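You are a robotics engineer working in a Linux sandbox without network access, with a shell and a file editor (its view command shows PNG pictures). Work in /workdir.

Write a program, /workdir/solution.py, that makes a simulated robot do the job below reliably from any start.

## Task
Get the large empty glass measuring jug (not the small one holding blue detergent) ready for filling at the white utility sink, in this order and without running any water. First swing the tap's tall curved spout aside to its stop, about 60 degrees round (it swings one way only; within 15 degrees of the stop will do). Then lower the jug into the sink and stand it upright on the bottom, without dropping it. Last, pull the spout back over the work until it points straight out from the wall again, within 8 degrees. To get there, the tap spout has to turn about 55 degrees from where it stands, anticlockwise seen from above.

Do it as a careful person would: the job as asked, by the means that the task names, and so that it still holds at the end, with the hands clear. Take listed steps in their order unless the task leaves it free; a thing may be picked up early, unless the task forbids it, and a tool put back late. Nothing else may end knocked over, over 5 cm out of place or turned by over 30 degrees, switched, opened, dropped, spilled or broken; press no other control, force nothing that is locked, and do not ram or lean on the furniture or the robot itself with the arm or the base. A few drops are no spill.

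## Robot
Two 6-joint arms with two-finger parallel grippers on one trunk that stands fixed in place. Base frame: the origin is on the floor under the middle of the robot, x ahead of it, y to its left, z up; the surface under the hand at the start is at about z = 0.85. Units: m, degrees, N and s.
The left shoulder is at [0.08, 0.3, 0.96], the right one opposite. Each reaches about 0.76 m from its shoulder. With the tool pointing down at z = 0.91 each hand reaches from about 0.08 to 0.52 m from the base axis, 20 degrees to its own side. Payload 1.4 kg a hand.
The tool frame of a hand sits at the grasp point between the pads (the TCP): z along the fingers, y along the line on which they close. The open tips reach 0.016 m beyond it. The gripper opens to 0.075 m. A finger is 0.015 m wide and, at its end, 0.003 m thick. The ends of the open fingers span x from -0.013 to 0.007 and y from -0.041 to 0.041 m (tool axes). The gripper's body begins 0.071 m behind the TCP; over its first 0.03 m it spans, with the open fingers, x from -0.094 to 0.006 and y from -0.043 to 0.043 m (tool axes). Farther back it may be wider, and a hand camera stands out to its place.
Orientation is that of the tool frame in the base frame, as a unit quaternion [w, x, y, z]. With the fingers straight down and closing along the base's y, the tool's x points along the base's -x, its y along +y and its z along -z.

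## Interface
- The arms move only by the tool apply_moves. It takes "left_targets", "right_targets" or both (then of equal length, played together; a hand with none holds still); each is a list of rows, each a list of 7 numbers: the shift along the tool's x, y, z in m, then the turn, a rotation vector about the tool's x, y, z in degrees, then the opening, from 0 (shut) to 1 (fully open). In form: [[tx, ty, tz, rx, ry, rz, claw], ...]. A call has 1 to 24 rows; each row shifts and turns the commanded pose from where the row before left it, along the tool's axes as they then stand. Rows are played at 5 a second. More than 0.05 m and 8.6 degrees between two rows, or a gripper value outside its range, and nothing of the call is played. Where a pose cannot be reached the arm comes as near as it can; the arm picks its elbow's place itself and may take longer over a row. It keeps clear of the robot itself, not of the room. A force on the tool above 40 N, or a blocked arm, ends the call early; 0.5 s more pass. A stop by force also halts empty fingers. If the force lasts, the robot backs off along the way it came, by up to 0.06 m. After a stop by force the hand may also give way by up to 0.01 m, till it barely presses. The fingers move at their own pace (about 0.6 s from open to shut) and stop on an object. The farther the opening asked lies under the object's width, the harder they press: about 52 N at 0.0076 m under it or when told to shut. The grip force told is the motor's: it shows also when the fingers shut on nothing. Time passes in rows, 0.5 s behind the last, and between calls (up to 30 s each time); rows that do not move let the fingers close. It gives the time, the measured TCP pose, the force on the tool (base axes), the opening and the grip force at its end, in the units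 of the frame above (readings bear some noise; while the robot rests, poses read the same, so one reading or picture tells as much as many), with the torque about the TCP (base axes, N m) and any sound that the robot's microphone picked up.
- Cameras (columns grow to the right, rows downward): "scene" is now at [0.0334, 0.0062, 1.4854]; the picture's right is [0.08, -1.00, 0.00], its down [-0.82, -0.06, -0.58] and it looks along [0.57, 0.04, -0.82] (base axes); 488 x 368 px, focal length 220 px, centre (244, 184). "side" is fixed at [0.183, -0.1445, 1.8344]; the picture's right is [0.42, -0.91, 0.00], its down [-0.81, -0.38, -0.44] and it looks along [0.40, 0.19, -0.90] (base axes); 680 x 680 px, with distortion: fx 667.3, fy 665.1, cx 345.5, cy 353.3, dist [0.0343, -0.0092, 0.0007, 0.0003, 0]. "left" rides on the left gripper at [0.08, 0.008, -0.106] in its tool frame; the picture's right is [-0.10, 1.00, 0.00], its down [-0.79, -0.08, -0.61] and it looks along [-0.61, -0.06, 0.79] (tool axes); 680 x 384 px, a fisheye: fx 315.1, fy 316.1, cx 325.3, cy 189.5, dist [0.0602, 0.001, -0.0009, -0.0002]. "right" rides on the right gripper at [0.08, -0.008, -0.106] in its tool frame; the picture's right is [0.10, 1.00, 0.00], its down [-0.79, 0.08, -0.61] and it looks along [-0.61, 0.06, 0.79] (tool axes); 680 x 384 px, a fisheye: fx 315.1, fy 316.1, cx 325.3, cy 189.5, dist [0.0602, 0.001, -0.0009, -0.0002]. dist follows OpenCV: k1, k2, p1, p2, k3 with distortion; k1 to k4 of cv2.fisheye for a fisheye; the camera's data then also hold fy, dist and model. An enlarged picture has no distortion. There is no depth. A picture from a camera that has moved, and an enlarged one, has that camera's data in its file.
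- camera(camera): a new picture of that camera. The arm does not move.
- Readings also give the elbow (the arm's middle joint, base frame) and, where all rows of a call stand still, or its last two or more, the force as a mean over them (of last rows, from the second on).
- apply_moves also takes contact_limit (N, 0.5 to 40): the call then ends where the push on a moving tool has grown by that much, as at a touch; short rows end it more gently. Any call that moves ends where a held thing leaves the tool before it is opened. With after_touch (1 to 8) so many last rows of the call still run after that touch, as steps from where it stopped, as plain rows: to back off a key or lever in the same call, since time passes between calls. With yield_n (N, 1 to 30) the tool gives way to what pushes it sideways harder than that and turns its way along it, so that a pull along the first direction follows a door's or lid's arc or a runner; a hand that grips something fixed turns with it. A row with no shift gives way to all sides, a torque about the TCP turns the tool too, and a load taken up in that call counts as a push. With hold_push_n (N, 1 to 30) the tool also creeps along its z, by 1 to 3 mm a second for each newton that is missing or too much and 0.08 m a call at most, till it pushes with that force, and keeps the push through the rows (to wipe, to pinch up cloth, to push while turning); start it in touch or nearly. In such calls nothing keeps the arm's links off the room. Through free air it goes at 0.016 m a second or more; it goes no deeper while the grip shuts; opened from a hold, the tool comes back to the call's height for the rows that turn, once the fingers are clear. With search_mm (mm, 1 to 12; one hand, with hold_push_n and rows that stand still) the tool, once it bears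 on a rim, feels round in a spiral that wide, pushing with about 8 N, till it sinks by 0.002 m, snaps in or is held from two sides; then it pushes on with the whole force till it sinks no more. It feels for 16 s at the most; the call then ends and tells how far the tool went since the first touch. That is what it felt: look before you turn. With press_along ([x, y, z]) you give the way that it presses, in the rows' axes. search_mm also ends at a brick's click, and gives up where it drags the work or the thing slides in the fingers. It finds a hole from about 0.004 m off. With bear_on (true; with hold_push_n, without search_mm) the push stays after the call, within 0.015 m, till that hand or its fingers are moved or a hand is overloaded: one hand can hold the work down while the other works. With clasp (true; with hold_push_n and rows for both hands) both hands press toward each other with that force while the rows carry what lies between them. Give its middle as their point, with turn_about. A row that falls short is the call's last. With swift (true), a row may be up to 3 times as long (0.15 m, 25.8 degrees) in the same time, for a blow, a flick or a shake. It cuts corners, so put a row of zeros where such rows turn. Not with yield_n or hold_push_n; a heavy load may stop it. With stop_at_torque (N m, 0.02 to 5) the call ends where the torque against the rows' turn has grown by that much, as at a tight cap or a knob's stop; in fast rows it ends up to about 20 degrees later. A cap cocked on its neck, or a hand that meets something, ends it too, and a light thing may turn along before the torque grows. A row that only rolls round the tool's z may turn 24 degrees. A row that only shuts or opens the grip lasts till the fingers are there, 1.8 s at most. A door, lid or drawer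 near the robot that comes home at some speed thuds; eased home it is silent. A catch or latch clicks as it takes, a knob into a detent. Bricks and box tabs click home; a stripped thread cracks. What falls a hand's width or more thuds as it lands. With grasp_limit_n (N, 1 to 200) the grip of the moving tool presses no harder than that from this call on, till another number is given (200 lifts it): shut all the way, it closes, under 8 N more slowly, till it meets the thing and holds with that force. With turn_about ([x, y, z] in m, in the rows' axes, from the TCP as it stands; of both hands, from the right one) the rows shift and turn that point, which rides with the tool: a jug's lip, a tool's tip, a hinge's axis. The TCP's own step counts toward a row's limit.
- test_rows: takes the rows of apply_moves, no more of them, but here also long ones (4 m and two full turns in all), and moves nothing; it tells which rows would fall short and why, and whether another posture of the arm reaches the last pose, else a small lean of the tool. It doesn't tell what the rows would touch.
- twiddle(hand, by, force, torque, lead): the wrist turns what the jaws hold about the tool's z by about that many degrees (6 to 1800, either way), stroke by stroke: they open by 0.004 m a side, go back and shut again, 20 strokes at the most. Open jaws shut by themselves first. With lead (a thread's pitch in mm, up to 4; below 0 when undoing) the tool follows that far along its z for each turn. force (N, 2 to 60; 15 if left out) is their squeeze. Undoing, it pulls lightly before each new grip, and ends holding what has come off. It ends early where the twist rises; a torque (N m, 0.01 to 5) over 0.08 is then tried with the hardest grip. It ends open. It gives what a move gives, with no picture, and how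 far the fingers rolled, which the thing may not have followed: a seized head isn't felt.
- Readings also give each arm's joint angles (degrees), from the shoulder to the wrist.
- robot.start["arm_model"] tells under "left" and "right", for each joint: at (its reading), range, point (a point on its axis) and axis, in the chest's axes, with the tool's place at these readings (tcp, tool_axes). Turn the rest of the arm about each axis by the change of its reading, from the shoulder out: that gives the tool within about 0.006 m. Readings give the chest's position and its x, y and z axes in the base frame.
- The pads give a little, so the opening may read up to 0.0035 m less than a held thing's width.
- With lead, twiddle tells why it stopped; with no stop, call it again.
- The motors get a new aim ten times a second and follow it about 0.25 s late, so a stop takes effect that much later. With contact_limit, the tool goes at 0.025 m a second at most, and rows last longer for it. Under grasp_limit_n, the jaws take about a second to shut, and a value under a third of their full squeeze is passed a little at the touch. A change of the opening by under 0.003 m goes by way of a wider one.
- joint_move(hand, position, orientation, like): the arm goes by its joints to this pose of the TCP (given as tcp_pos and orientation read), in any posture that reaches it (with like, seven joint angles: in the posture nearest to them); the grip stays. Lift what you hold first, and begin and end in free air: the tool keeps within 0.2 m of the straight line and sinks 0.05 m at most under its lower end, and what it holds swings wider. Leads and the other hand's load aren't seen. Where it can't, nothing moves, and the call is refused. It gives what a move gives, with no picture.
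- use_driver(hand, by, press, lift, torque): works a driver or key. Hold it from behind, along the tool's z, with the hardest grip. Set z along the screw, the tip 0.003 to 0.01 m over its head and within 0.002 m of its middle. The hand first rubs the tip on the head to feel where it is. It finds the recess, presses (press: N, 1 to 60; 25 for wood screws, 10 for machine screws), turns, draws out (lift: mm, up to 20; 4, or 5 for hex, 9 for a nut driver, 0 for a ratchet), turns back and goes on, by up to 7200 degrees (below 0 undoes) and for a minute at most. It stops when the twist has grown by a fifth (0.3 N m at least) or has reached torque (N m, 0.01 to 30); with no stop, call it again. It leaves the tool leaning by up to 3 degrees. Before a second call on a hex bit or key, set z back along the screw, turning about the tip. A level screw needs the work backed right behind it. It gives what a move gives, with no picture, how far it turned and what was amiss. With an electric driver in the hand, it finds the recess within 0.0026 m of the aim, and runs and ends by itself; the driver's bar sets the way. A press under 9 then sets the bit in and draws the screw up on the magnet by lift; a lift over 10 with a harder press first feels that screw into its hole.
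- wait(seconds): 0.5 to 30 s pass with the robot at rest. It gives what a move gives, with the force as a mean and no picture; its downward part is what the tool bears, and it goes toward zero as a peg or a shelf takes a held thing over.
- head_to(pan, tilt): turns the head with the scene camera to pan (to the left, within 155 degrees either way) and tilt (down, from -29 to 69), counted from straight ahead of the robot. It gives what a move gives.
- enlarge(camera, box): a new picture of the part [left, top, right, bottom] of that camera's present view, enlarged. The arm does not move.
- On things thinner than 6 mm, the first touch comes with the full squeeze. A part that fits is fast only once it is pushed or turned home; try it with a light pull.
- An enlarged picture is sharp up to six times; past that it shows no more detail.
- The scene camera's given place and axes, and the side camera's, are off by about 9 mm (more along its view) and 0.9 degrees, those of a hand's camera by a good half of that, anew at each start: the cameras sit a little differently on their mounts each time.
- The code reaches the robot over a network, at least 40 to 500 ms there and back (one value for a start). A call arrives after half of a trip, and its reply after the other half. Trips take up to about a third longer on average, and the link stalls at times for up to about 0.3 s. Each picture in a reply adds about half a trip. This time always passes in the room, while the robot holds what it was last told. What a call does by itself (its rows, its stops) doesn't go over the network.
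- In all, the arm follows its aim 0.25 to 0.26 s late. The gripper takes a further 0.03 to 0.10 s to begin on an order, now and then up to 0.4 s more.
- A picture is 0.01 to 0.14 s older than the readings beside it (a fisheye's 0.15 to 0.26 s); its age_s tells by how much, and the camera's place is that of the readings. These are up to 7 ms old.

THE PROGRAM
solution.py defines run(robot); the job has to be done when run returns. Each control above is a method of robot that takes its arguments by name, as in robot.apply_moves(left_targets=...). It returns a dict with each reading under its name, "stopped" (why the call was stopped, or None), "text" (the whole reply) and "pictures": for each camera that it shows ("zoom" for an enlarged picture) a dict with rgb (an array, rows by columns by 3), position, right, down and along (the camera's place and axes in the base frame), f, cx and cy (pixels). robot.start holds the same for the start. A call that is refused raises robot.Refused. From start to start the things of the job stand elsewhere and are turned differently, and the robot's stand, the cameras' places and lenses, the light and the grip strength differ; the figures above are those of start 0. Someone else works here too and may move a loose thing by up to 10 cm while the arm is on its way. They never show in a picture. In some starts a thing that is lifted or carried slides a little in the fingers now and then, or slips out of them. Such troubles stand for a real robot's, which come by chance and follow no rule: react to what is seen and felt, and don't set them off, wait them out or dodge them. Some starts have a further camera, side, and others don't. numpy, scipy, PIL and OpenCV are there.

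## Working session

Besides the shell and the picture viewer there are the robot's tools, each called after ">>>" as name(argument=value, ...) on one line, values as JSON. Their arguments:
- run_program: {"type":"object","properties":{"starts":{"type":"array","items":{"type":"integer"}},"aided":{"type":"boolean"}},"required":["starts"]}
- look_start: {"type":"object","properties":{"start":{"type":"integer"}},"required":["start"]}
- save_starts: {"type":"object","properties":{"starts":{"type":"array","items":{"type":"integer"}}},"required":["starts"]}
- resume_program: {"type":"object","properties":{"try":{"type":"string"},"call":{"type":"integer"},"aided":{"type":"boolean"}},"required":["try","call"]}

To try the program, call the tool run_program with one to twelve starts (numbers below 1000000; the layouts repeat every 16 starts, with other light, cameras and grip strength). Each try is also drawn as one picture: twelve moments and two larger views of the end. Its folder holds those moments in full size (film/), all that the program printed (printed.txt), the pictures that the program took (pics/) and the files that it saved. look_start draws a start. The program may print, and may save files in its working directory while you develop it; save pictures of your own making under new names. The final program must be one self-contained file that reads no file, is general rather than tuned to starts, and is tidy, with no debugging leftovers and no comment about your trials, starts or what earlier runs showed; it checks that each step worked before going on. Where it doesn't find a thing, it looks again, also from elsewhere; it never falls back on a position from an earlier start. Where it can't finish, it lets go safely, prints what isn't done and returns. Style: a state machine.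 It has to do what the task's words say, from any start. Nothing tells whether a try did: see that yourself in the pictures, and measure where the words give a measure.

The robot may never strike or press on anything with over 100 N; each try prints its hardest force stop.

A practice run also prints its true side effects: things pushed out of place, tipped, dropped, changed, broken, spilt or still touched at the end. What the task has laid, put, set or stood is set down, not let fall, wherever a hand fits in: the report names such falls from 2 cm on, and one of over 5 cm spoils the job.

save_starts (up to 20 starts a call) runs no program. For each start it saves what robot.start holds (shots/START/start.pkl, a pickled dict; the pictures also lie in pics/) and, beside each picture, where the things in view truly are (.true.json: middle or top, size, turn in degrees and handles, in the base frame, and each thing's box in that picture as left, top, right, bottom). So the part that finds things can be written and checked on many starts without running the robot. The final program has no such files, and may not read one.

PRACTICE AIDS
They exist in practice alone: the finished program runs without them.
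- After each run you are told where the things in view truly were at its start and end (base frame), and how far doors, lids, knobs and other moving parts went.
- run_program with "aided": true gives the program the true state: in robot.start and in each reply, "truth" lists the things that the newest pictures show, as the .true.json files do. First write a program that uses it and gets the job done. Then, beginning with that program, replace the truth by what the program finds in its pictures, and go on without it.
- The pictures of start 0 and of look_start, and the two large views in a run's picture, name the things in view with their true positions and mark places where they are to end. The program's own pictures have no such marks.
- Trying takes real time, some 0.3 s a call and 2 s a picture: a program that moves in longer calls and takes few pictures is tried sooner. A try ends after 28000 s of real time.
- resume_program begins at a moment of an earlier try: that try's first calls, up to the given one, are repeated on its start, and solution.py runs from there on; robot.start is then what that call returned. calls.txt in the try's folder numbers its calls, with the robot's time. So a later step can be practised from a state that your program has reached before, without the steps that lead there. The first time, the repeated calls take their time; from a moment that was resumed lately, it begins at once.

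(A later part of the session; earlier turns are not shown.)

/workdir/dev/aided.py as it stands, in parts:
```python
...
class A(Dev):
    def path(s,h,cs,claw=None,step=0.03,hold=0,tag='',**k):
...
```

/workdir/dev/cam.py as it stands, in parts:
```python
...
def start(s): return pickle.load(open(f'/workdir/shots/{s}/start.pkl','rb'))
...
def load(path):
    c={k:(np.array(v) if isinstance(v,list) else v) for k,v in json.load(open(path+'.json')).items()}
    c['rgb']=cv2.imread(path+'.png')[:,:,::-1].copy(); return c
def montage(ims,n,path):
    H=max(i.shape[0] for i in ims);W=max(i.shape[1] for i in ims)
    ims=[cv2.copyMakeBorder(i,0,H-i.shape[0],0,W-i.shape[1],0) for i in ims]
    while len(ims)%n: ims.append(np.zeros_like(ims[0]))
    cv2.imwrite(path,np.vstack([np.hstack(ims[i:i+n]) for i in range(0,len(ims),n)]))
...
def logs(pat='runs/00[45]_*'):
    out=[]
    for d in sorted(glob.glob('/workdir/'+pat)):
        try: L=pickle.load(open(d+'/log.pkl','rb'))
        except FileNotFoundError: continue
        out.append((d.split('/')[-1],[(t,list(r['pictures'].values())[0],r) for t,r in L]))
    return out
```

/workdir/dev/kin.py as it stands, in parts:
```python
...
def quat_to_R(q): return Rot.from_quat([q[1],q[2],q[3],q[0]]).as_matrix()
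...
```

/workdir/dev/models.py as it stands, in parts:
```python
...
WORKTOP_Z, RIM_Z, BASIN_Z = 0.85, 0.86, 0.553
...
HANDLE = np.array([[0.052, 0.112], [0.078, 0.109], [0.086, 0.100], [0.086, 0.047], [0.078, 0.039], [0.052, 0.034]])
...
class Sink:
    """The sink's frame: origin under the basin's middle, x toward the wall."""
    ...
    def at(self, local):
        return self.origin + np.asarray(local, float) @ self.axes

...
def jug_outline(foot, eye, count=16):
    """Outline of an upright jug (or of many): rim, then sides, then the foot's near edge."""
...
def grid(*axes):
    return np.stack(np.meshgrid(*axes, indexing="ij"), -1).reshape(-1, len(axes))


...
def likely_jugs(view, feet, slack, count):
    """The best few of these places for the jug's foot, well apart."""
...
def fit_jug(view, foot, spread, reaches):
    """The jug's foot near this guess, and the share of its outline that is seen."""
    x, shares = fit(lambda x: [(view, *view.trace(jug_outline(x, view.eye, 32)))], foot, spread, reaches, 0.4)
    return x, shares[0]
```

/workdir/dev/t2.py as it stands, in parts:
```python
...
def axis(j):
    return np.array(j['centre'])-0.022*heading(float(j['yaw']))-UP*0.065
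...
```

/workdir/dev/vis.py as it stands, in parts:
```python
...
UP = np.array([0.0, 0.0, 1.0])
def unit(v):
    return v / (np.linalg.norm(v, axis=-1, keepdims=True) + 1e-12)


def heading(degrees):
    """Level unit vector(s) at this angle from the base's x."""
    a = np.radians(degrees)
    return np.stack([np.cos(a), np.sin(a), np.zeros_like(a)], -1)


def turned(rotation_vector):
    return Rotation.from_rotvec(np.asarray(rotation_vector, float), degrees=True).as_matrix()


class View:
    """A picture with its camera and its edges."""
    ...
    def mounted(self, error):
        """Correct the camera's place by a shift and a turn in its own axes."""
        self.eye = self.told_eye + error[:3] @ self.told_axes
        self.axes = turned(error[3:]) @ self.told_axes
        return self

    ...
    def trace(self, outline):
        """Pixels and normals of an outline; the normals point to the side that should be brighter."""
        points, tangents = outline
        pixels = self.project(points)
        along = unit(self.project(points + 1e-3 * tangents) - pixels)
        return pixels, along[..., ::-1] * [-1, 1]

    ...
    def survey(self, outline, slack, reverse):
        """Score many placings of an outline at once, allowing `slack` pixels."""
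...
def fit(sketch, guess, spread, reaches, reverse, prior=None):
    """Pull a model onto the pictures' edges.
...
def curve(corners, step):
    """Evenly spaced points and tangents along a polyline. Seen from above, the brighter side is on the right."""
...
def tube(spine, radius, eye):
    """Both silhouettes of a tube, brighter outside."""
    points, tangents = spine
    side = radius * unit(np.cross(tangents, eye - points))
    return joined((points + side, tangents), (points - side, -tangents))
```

View /workdir/m.png

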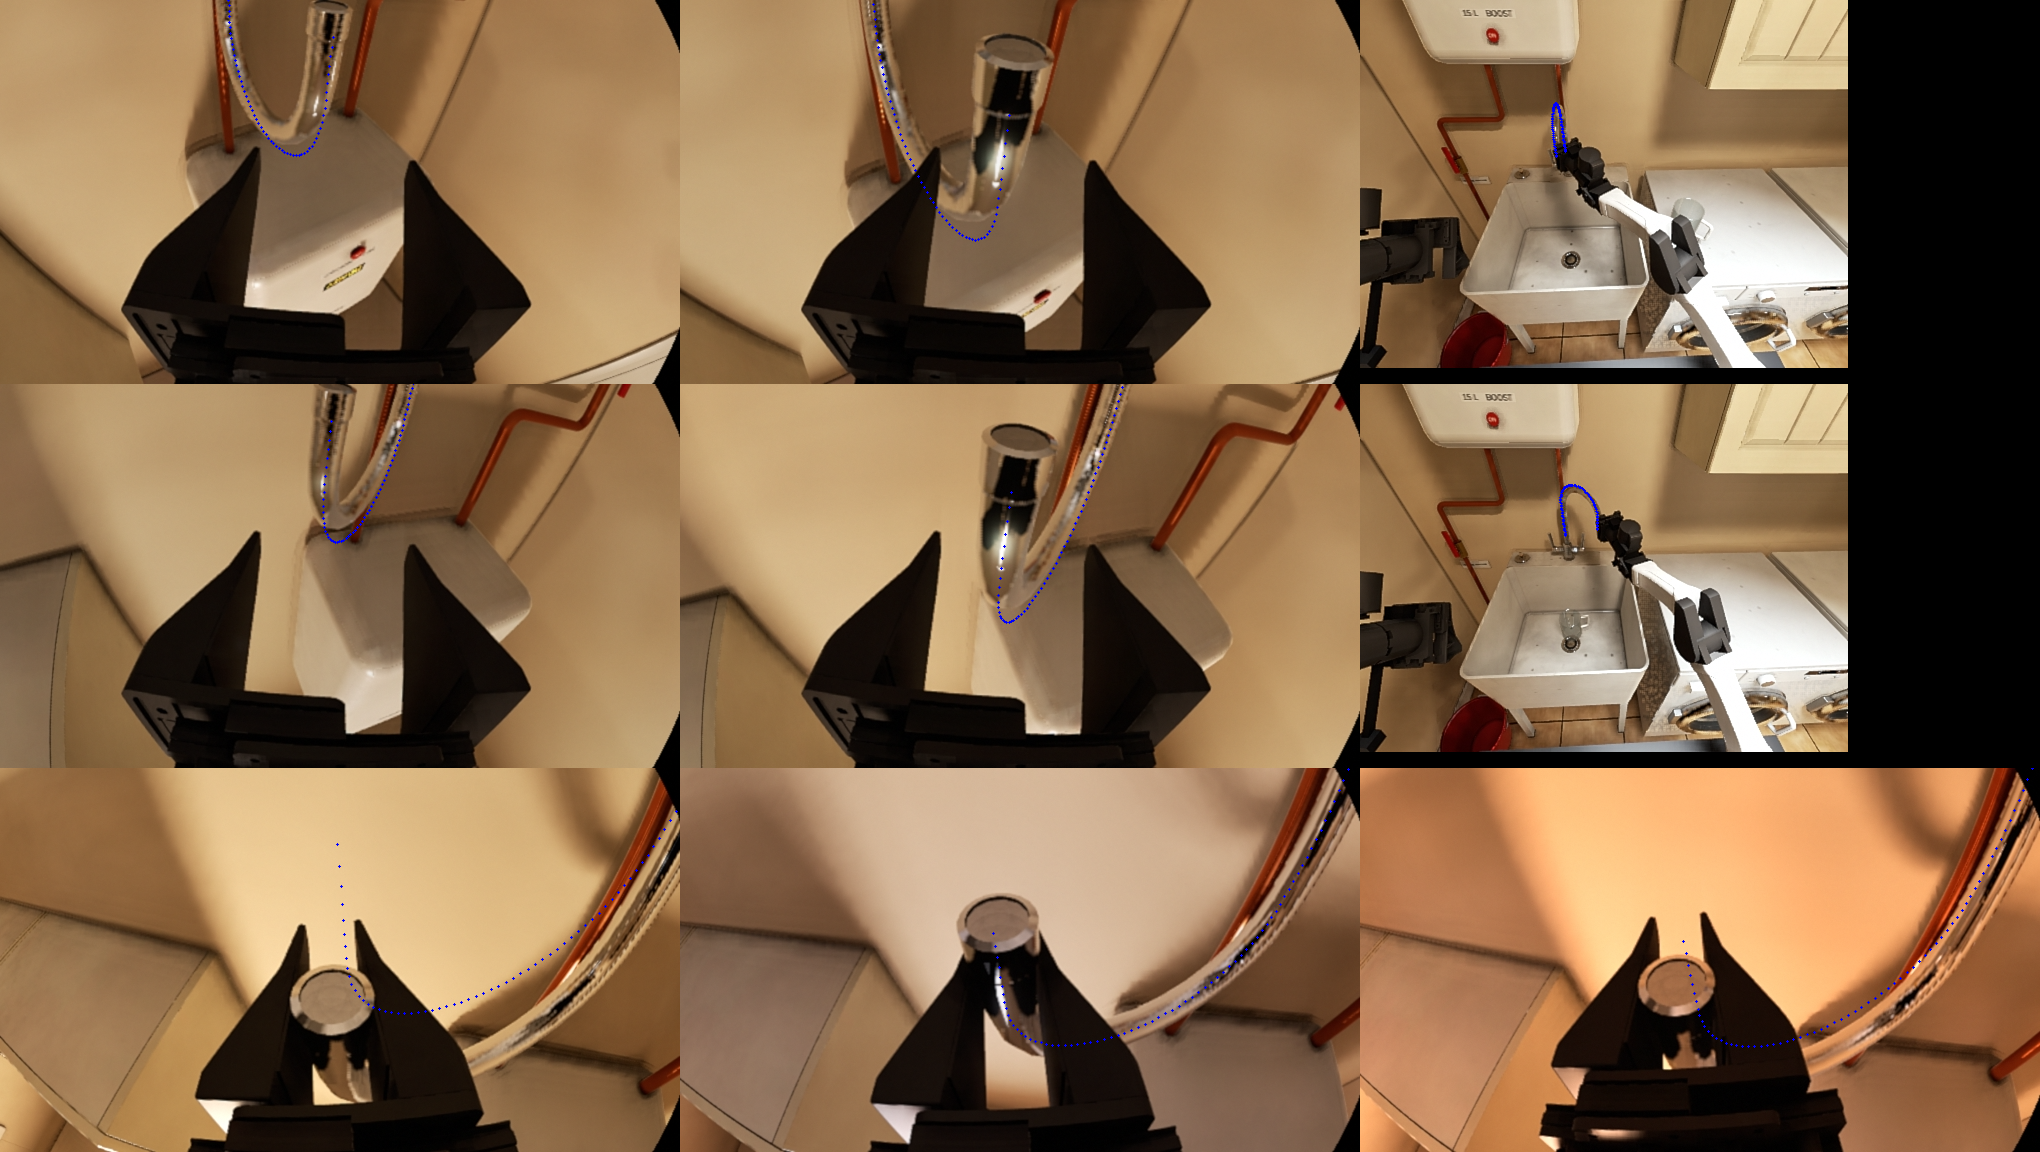

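```bash
cd /workdir && cat > dev/t4.py <<'E'
exec(open('/workdir/dev/t2.py').read().split("if __name__")[0])
def leaned(v,tcp,lean):
    R=turned(lean); v.eye=tcp+R@(v.told_eye-tcp); v.axes=v.told_axes@R.T; return v
def hand_fit(v,tcp,guess,span):
    leaned(v,tcp,np.zeros(3))
    feet=guess+grid(*[np.arange(-span,span+1e-6,.004)]*2,np.arange(-.012,.0121,.004))
    out=[]
    for f in likely_jugs(v,feet,4,3):
        x,sh=fit(lambda x:[(leaned(v,tcp,x[3:]),*v.trace(jug_outline(x[:3],v.eye,32)))],np.r_[f,0,0,0],[.02,.02,.006,3,3,.5],(10,7,5,3,2),0.4,np.r_[f[:2],guess[2],0,0,0])
        out.append((sh[0],x))
    return sorted(out,key=lambda e:-e[0])
ims=[]
for n,L in cam.logs():
    for t,p,r in L:
        if t not in('far','near'): continue
        h=list(r['pictures'])[0]; tcp=np.array(r['last'][h+'_tcp_pos']); T=axis(r['T']['measuring jug']); v=View(p); t0=time.time()
        o=hand_fit(v,tcp,T*[1,1,0]+[.005,-.005,.85],.03); x=o[0][1]; d=unit((T-tcp)*[1,1,0]) ; import kin; R=kin.quat_to_R(r['last'][h+'_orientation']); d=unit(R[:,2]*[1,1,0]); e=x[:3]-T
        print(n[4:],h[0],t.ljust(4),'pitch %.0f'%np.degrees(np.arccos(-R[2,2])),'err r,l,z',np.round(1000*np.array([e@d,e@np.cross(UP,d),e[2]])),'lean',np.round([x[3:]@np.cross(UP,d),x[3:]@d],1),np.round([a for a,b in o],2),round(v.grain,4))
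        im=v.rgb[:,:,::-1].copy(); leaned(v,tcp,x[3:])
        for q in v.trace(jug_outline(x[:3],v.eye,16))[0]: cv2.circle(im,tuple(int(a) for a in q),1,(255,0,0),-1)
        ims.append(im[:,100:580])
cam.montage(ims[:20],4,'m.png'); cam.montage(ims[20:],4,'m2.png')
E
python dev/t4.py
```

```text
start13 r far  pitch 35 err r,l,z [  7.  -1. -12.] lean [-2.5 -0.6] [0.59 0.54 0.42] 0.0094
start13 r near pitch 36 err r,l,z [  2.   2. -11.] lean [-3.4 -0.4] [0.62 0.46 0.42] 0.0078
start13 l far  pitch 53 err r,l,z [20. 10. -8.] lean [-0.8 -0.3] [0.59 0.57 0.57] 0.0105
start13 l near pitch 69 err r,l,z [-1.  7. -5.] lean [0.2 1.2] [0.46 0.42 0.33] 0.0096
start1 r far  pitch 35 err r,l,z [ 5. -5. -5.] lean [ 1.2 -1.8] [0.82 0.81 0.8 ] 0.008
start1 r near pitch 36 err r,l,z [-1. -1. -1.] lean [ 1.  -1.5] [0.72 0.4  0.36] 0.0083
start1 l far  pitch 43 err r,l,z [  8. -11.  12.] lean [ 2.9 -1.2] [0.75 0.73 0.51] 0.0098
start1 l near pitch 58 err r,l,z [ 25. -20.  -5.] lean [-5.9 -6.9] [0.73 0.4  0.22] 0.0094
start1 l far  pitch 65 err r,l,z [ 31. -21.   9.] lean [-6.9 -7.7] [0.87 0.45 0.37] 0.0095
start1 l near pitch 79 err r,l,z [ -0. -11.  11.] lean [3.  1.1] [0.28 0.25 0.2 ] 0.0099
start2 r far  pitch 35 err r,l,z [8. 3. 0.] lean [2.8 1.1] [0.83 0.83 0.83] 0.0077
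start2 r near pitch 36 err r,l,z [ 21.  12. -10.] lean [1.8 1.1] [0.52 0.52 0.41] 0.0082
start2 r far  pitch 36 err r,l,z [11.  3.  0.] lean [2.4 0.6] [0.7  0.7  0.47] 0.0076
start2 r near pitch 36 err r,l,z [5. 7. 5.] lean [3. 2.] [0.67 0.58 0.45] 0.0078
start2 l far  pitch 35 err r,l,z [ 1.  3. -2.] lean [0.1 0.9] [0.71 0.71 0.71] 0.0095
start2 l near pitch 40 err r,l,z [-3.  4.  5.] lean [-0.1  0.6] [0.69 0.67 0.67] 0.0097
start3 r far  pitch 36 err r,l,z [12.  7. -8.] lean [1.  0.2] [0.61 0.61 0.46] 0.0086
start3 r near pitch 45 err r,l,z [ 2. 27. -6.] lean [1.4 0.3] [0.55 0.55 0.49] 0.0079
start3 r far  pitch 45 err r,l,z [12.  5. -7.] lean [ 1.5 -0.6] [0.64 0.64 0.64] 0.0077
start3 r near pitch 58 err r,l,z [13.  1.  2.] lean [ 0.5 -0.9] [0.46 0.41 0.36] 0.0078
start3 l far  pitch 36 err r,l,z [ 32. -22.  -5.] lean [ 2.  -2.1] [0.63 0.63 0.55] 0.0096
start3 l near pitch 40 err r,l,z [ 20. -13.   4.] lean [ 3.2 -2.6] [0.4  0.36 0.27] 0.01
start4 r far  pitch 35 err r,l,z [ 5. -8. -7.] lean [ 1.4 -1.5] [0.83 0.82 0.82] 0.0077
start4 r near pitch 44 err r,l,z [ 2. -2. -7.] lean [-0.6 -2. ] [0.38 0.25 0.13] 0.007
start4 r far  pitch 34 err r,l,z [ 7. -8. -6.] lean [ 1.2 -1.6] [0.9  0.9  0.89] 0.0076
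start4 r near pitch 36 err r,l,z [-2. -4. -2.] lean [ 0.1 -1.5] [0.7  0.56 0.4 ] 0.0079
start4 l far  pitch 45 err r,l,z [22. -0. -7.] lean [ 1.1 -1.8] [0.76 0.74 0.72] 0.0097
start4 l near pitch 58 err r,l,z [22.  5.  5.] lean [ 0.6 -1.6] [0.66 0.6  0.35] 0.0104
start5 r far  pitch 36 err r,l,z [  9. -12.  -7.] lean [ 2.  -3.5] [0.69 0.69 0.69] 0.0074
start5 r near pitch 36 err r,l,z [ 8. -2. -3.] lean [ 2.7 -1.9] [0.63 0.42 0.4 ] 0.008
start5 l far  pitch 38 err r,l,z [  0.  -0. -12.] lean [-2.  -0.2] [0.77 0.75 0.73] 0.0092
start5 l near pitch 49 err r,l,z [-2.  6. -8.] lean [-2.5 -0.5] [0.74 0.38 0.36] 0.0078
start8 r far  pitch 35 err r,l,z [ 3. -3. -9.] lean [-0.6 -1.9] [0.68 0.67 0.31] 0.0073
start8 r near pitch 36 err r,l,z [  6.   2. -12.] lean [ 1.2 -2. ] [0.65 0.63 0.4 ] 0.0069
start8 l far  pitch 46 err r,l,z [21. -4. -2.] lean [3.3 2.2] [0.71 0.7  0.2 ] 0.0092
start8 l near pitch 58 err r,l,z [21. -7.  9.] lean [1.8 1. ] [0.48 0.47 0.34] 0.0076
```

View /workdir/m.png

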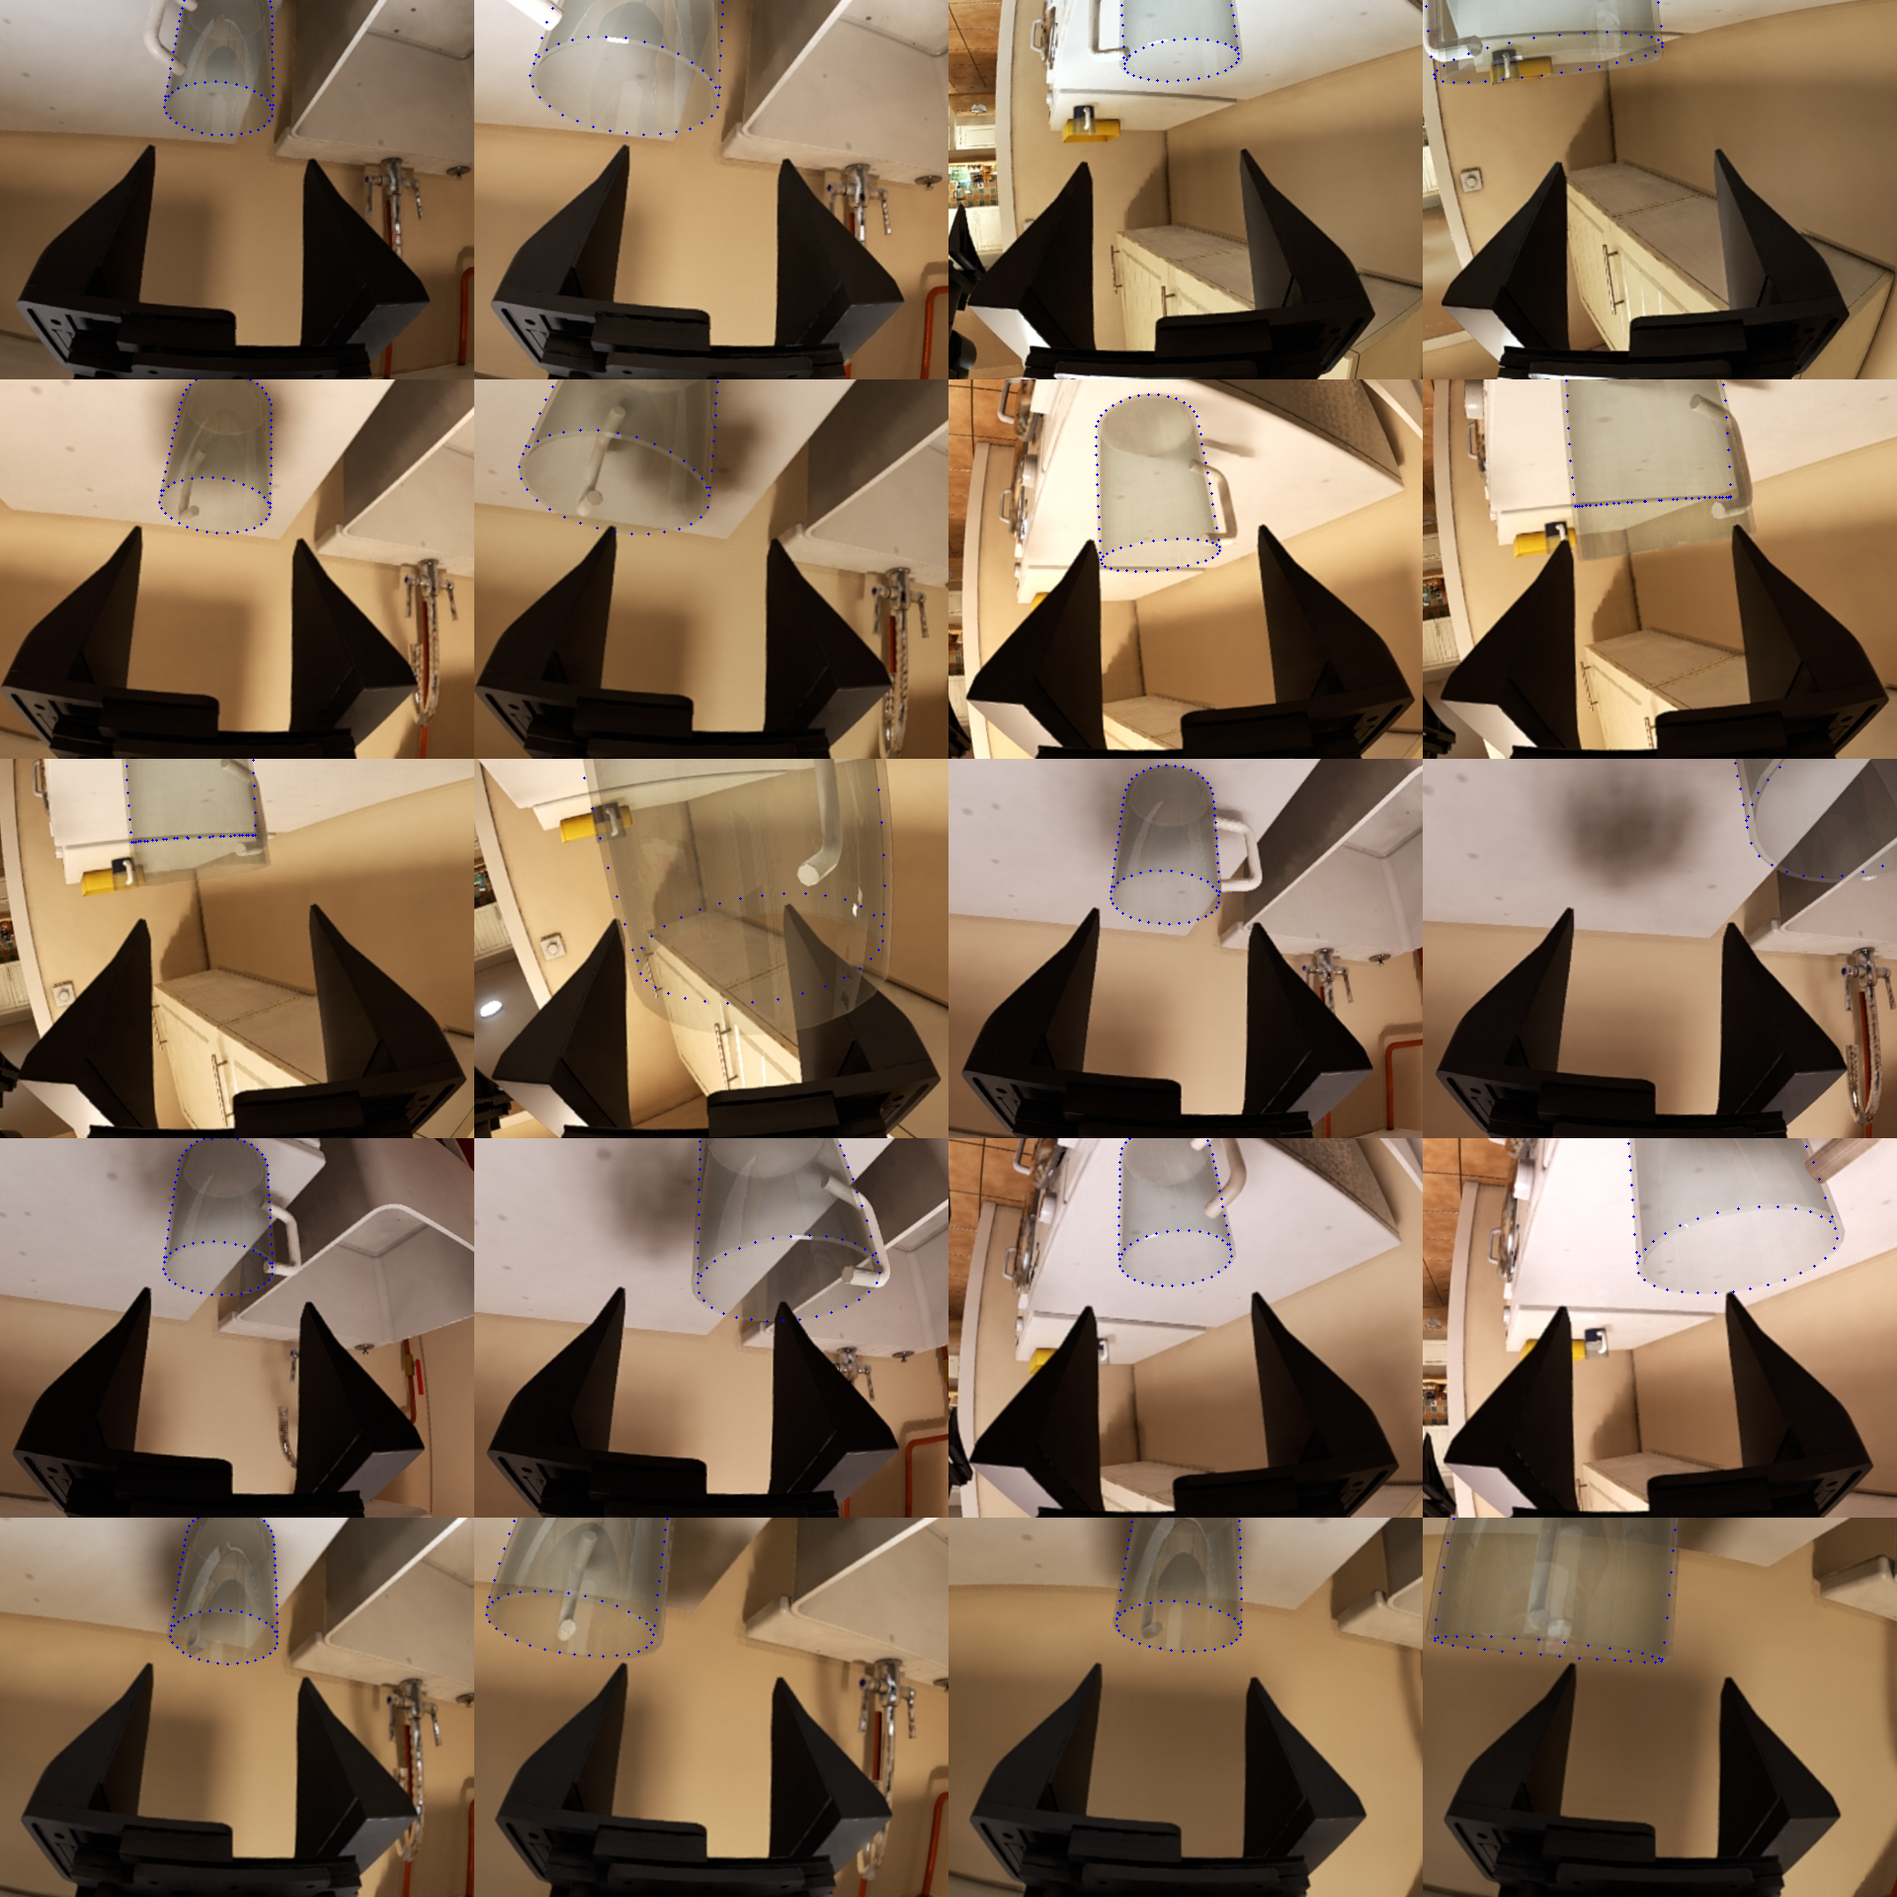

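View /workdir/m2.png

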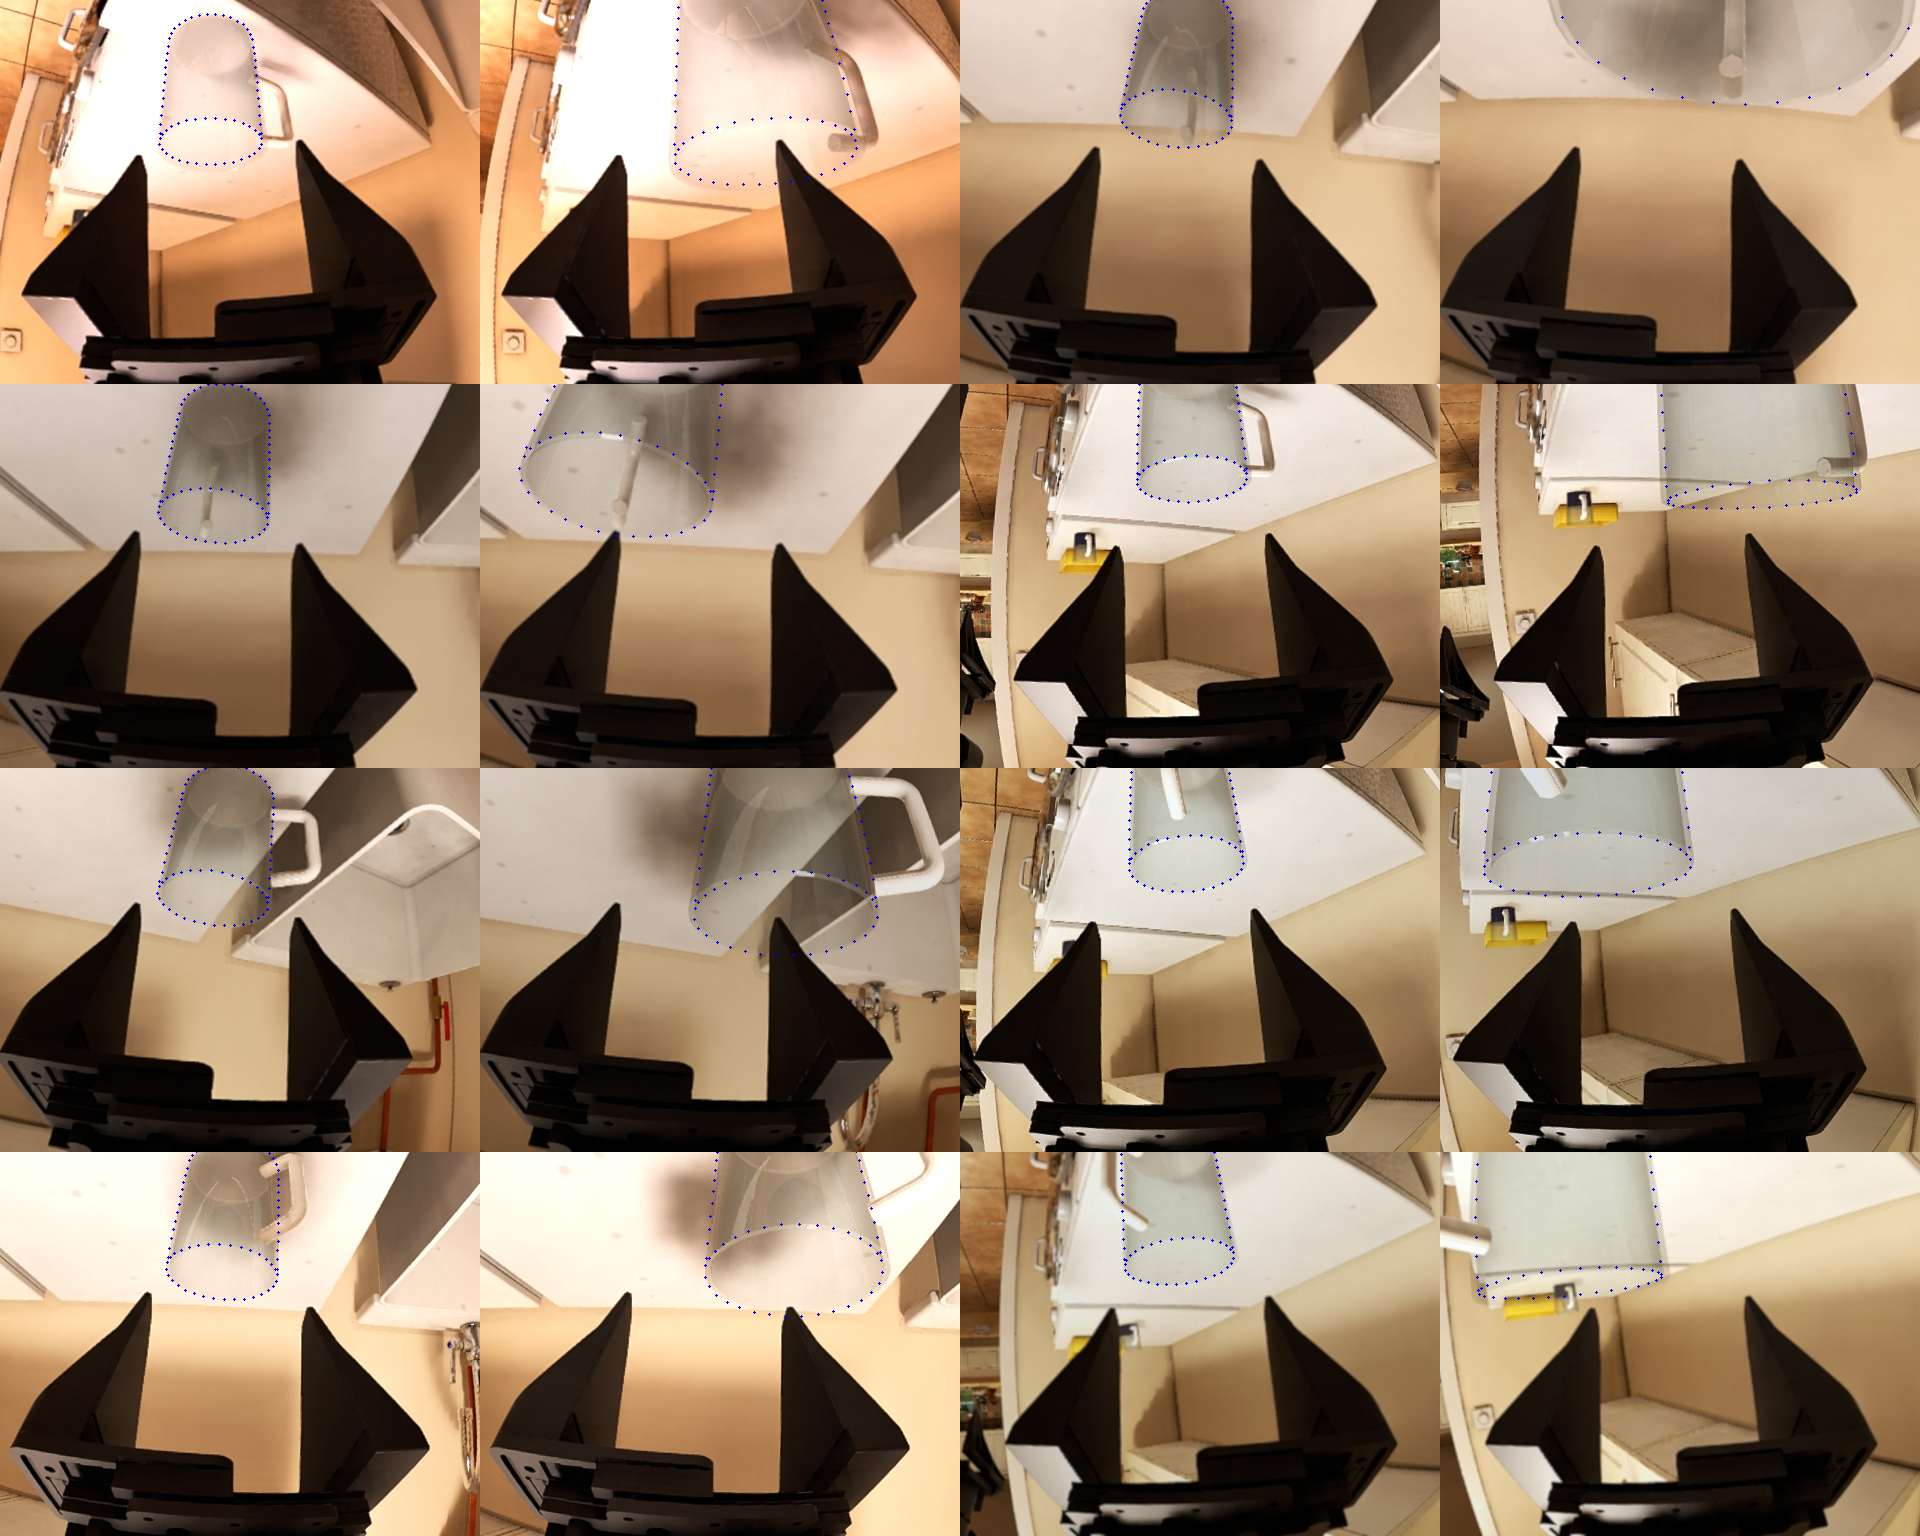

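```bash
cd /workdir && grep -h -o "\['.*reach.*" runs/005_*/printed.txt | head -3; grep -h "dz" runs/00[45]_*/printed.txt | awk '{printf "%.4f ",$2}'; echo; grep -h -E " (lift|carry|lower) " runs/005_start[458]/printed.txt | cut -c1-140 | head -24; python - <<'E'
import sys; sys.path.insert(0,'dev')
import cam, numpy as np, json
print({(tuple(np.round(cam.start(s)['chest position'],3)),tuple(np.round(np.ravel(cam.start(s)['chest axes']),2))) for s in range(16)})
print(cam.start(0)['arm_model']['left']['range'])
print(sorted({(tuple(np.round(cam.start(s)['left_tcp_pos'],2)),tuple(np.round(cam.start(s)['right_tcp_pos'],2))) for s in range(16)}).__repr__().replace('np.float64',''))
j=json.load(open('shots/0/pics/000_scene.true.json')); print({k:(v if k!='things' else len(v)) for k,v in j.items()})
E
cat > dev/t5.py <<'E'
exec(open('/workdir/dev/t2.py').read().split("if __name__")[0])
import pickle; M=pickle.load(open('/workdir/dev/M.pkl','rb'))
def handle(view,foot,slack,rev):
    yaws=np.arange(0,360,3.0)
    out=[tube(curve(foot+HANDLE[:,:1]*heading(y)+HANDLE[:,1:]*UP,24),0.0065,view.eye) for y in yaws]
    P,T=map(np.array,zip(*out)); sc=view.survey((P,-T),slack,rev); b=yaws[sc.argmax()]
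    o=np.where(abs((yaws-b+180)%360-180)>45,sc,0); return b,round(sc.max(),2),round(o.max(),2)
for n,L in cam.logs():
    g=lambda tag:[(p,r) for t,p,r in L if t==tag]; s=Sink(*M[n][0]); m=M[n][1]
    for (p,r),(p2,r2) in zip(g('dryer'),g('jug')):
        v=View(p).mounted(m); T=axis(r['T']['measuring jug']); feet=s.at(grid(np.arange(-.24,.33,.006),np.arange(-1.0,-.37,.006),[WORKTOP_Z]))
        f,sh=max([fit_jug(v,f,[.02,.02,.002],(4,3,2)) for f in likely_jugs(v,feet,2,3)],key=lambda e:e[1])
        fp=max(fit_jug(v,f,[.02,.02,.002],(4,3,2))[1] for f in likely_jugs(v,feet[np.linalg.norm(feet-T,axis=1)>.2],2,3))
        v2=View(p2).mounted(m); y=r['T']['measuring jug']['yaw']; w=lambda h:(int((h[0]-y+180)%360-180),float(h[1]),float(h[2]))
        print(n[4:],round(sh,2),'fp',round(fp,2),y,w(handle(v,f,1,.6)),w(handle(v2,f,2,.6)),w(handle(v2,f,1,.8)))
E
python dev/t5.py
```

```text
['left hand out of reach, approached as far as the arm can: row 1 (row 1: the arm is stretched; short by 0.0 m and 7.0 degrees)']
['right hand out of reach, approached as far as the arm can: row 4 (row 4: the arm is stretched; short by 0.011 m and 0.0 degrees)']
-0.0001 -0.0118 0.0003 -0.0058 0.0002 -0.0072 0.0013 -0.0089 -0.0001 -0.0094 0.0010 -0.0103 -0.0003 -0.0090 
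28 lift r [-16.754   0.492   1.007  44.   ] err [ 0.118  0.005 -0.002  0.241] F [7.7, -2.9, 1.6] w 0.0 39.8 t 48.2  []
41 lift r [-10.595   0.437   1.004  35.   ] err [ 0.07  -0.    -0.011 -2.232] F [4.3, -1.2, -0.2] w 0.0063 52.4 t 67.1  []
43 carry r [13.48   0.337  1.004 35.   ] err [ 0.012 -0.002 -0.008 -2.153] F [4.7, -0.2, 0.8] w 0.0063 51.9 t 69.7  []
63 lift l [-62.927   0.637   1.043  58.   ] err [ 0.07  -0.003 -0.035 -4.35 ] F [-0.4, 0.6, -5.3] w 0.0101 52.1 t 97.4  []
65 carry l [-16.793   0.61    1.044  58.   ] err [-0.078 -0.004 -0.028 -4.2  ] F [1.9, -0.7, -1.5] w 0.0101 52.1 t 102.5  []
67 lower l [-16.793   0.61    0.712  58.   ] err [-0.181 -0.012 -0.014 -3.317] F [-5.3, 0.2, 2.7] w 0.0101 51.8 t 106.1  []
28 lift r [ 3.562  0.357  1.004 35.   ] err [-0.064 -0.002 -0.013 -1.142] F [3.0, 0.4, -0.5] w 0.0064 52.3 t 50.9  []
30 carry r [ 6.256  0.346  1.004 35.   ] err [-0.382 -0.004 -0.014 -1.373] F [4.3, 0.6, -0.3] w 0.0066 52.1 t 52.1  []
49 lift l [-52.793   0.596   1.039  49.   ] err [ 0.102 -0.003 -0.028 -3.761] F [-0.2, 0.9, -3.9] w 0.007 51.6 t 80.5  []
51 carry l [-3.291  0.6    1.037 49.   ] err [ 0.164 -0.006 -0.025 -3.834] F [5.2, 0.1, 1.5] w 0.007 51.6 t 85.7  []
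53 lower l [-3.291  0.6    0.705 49.   ] err [ 0.041 -0.016 -0.015 -3.471] F [-6.4, 0.3, 1.2] w 0.007 52.1 t 89.6  []
28 lift r [-15.372   0.445   1.004  35.   ] err [ 0.034 -0.001 -0.011 -1.884] F [6.2, -1.5, 0.1] w 0.0063 53.0 t 51.3  []
30 carry r [-2.228  0.337  1.002 35.   ] err [-0.37  -0.002 -0.006 -1.748] F [5.8, -0.9, 0.8] w 0.0063 52.9 t 53.6  []
50 lift l [-55.258   0.638   1.043  58.   ] err [-0.121 -0.003 -0.032 -3.772] F [7.5, -9.6, -0.1] w 0.0119 52.7 t 83.7  []
52 carry l [-8.059  0.61   1.048 58.   ] err [ 0.104 -0.004 -0.026 -3.625] F [13.8, -2.5, 1.6] w 0.0119 53.1 t 89.3  []
54 lower l [-8.059  0.61   0.716 58.   ] err [ 0.091 -0.013 -0.013 -3.109] F [-4.1, 0.3, 1.0] w 0.0119 52.8 t 93.2  []
{((np.float64(-0.0), np.float64(-0.0), np.float64(0.96)), (np.float64(1.0), np.float64(0.0), np.float64(0.0), np.float64(0.0), np.float64(1.0), np.float64(0.0), np.float64(0.0), np.float64(0.0), np.float64(1.0)))}
[[-148.0, 173.0], [-88.0, 118.0], [0.0, 0.0], [2.0, 175.0], [-88.0, 88.0], [2.0, 178.0], [-118.0, 118.0]]
[(((0.39), (0.3), (0.89)), ((0.4), (-0.3), (0.88))), (((0.4), (0.3), (0.88)), ((0.3), (-0.3), (0.88))), (((0.4), (0.3), (0.88)), ((0.31), (-0.3), (0.88))), (((0.4), (0.3), (0.88)), ((0.39), (-0.3), (0.88))), (((0.4), (0.3), (0.88)), ((0.4), (-0.3), (0.88))), (((0.4), (0.3), (0.89)), ((0.31), (-0.3), (0.88))), (((0.4), (0.3), (0.89)), ((0.38), (-0.41), (0.89))), (((0.4), (0.3), (0.89)), ((0.4), (-0.3), (0.88))), (((0.4), (0.3), (0.89)), ((0.5), (-0.3), (0.88)))]
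{'time_s': 0.0, 'things': 8}
start13 0.48 fp 0.23 -136.0 (-5, 0.6499999761581421, 0.3400000035762787) (-5, 0.5199999809265137, 0.3199999928474426) (-8, 0.46000000834465027, 0.27000001072883606)
start13 0.45 fp 0.22 -135.0 (0, 0.5699999928474426, 0.20999999344348907) (0, 0.6499999761581421, 0.23999999463558197) (0, 0.5600000023841858, 0.2199999988079071)
start1 0.58 fp 0.29 -23.0 (-1, 0.7699999809265137, 0.28999999165534973) (-1, 0.8600000143051147, 0.30000001192092896) (-1, 0.7599999904632568, 0.23999999463558197)
start1 0.47 fp 0.29 -2.0 (-1, 0.6399999856948853, 0.33000001311302185) (-1, 0.6700000166893005, 0.4000000059604645) (-1, 0.6399999856948853, 0.3499999940395355)
start1 0.51 fp 0.28 -20.0 (-4, 0.6100000143051147, 0.3499999940395355) (-1, 0.7099999785423279, 0.3100000023841858) (-1, 0.6899999976158142, 0.2800000011920929)
start2 0.52 fp 0.28 100.0 (2, 0.8299999833106995, 0.28999999165534973) (2, 0.7699999809265137, 0.3100000023841858) (2, 0.6800000071525574, 0.2800000011920929)
start2 0.43 fp 0.28 86.0 (1, 0.8199999928474426, 0.20999999344348907) (1, 0.7200000286102295, 0.23999999463558197) (1, 0.6700000166893005, 0.18000000715255737)
start2 0.51 fp 0.28 90.0 (3, 0.8899999856948853, 0.18000000715255737) (6, 0.8199999928474426, 0.23999999463558197) (6, 0.7599999904632568, 0.1899999976158142)
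start3 0.52 fp 0.18 -13.0 (1, 0.7900000214576721, 0.3100000023841858) (1, 0.8500000238418579, 0.33000001311302185) (1, 0.8199999928474426, 0.25)
start3 0.54 fp 0.25 -19.0 (1, 0.800000011920929, 0.36000001430511475) (1, 0.7799999713897705, 0.4000000059604645) (1, 0.6600000262260437, 0.4000000059604645)
start3 0.46 fp 0.24 12.0 (0, 0.5099999904632568, 0.38999998569488525) (0, 0.5299999713897705, 0.5099999904632568) (0, 0.5400000214576721, 0.4000000059604645)
start4 0.58 fp 0.29 6.0 (0, 0.6700000166893005, 0.3100000023841858) (-3, 0.6700000166893005, 0.3100000023841858) (-3, 0.5600000023841858, 0.25999999046325684)
start4 0.54 fp 0.28 -20.0 (-1, 0.6299999952316284, 0.3799999952316284) (8, 0.6399999856948853, 0.3799999952316284) (8, 0.6000000238418579, 0.3700000047683716)
start4 0.47 fp 0.25 6.0 (0, 0.6399999856948853, 0.23000000417232513) (0, 0.6000000238418579, 0.3100000023841858) (0, 0.5400000214576721, 0.30000001192092896)
start5 0.47 fp 0.27 124.0 (2, 0.6800000071525574, 0.23999999463558197) (5, 0.6299999952316284, 0.30000001192092896) (5, 0.5299999713897705, 0.28999999165534973)
start5 0.45 fp 0.28 127.0 (2, 0.699999988079071, 0.2800000011920929) (2, 0.6399999856948853, 0.33000001311302185) (2, 0.550000011920929, 0.30000001192092896)
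start8 0.59 fp 0.21 135.0 (3, 0.8600000143051147, 0.33000001311302185) (0, 0.7200000286102295, 0.3199999928474426) (3, 0.6100000143051147, 0.30000001192092896)
start8 0.6 fp 0.21 149.0 (1, 0.8299999833106995, 0.18000000715255737) (1, 0.8199999928474426, 0.23999999463558197) (1, 0.699999988079071, 0.18000000715255737)
```

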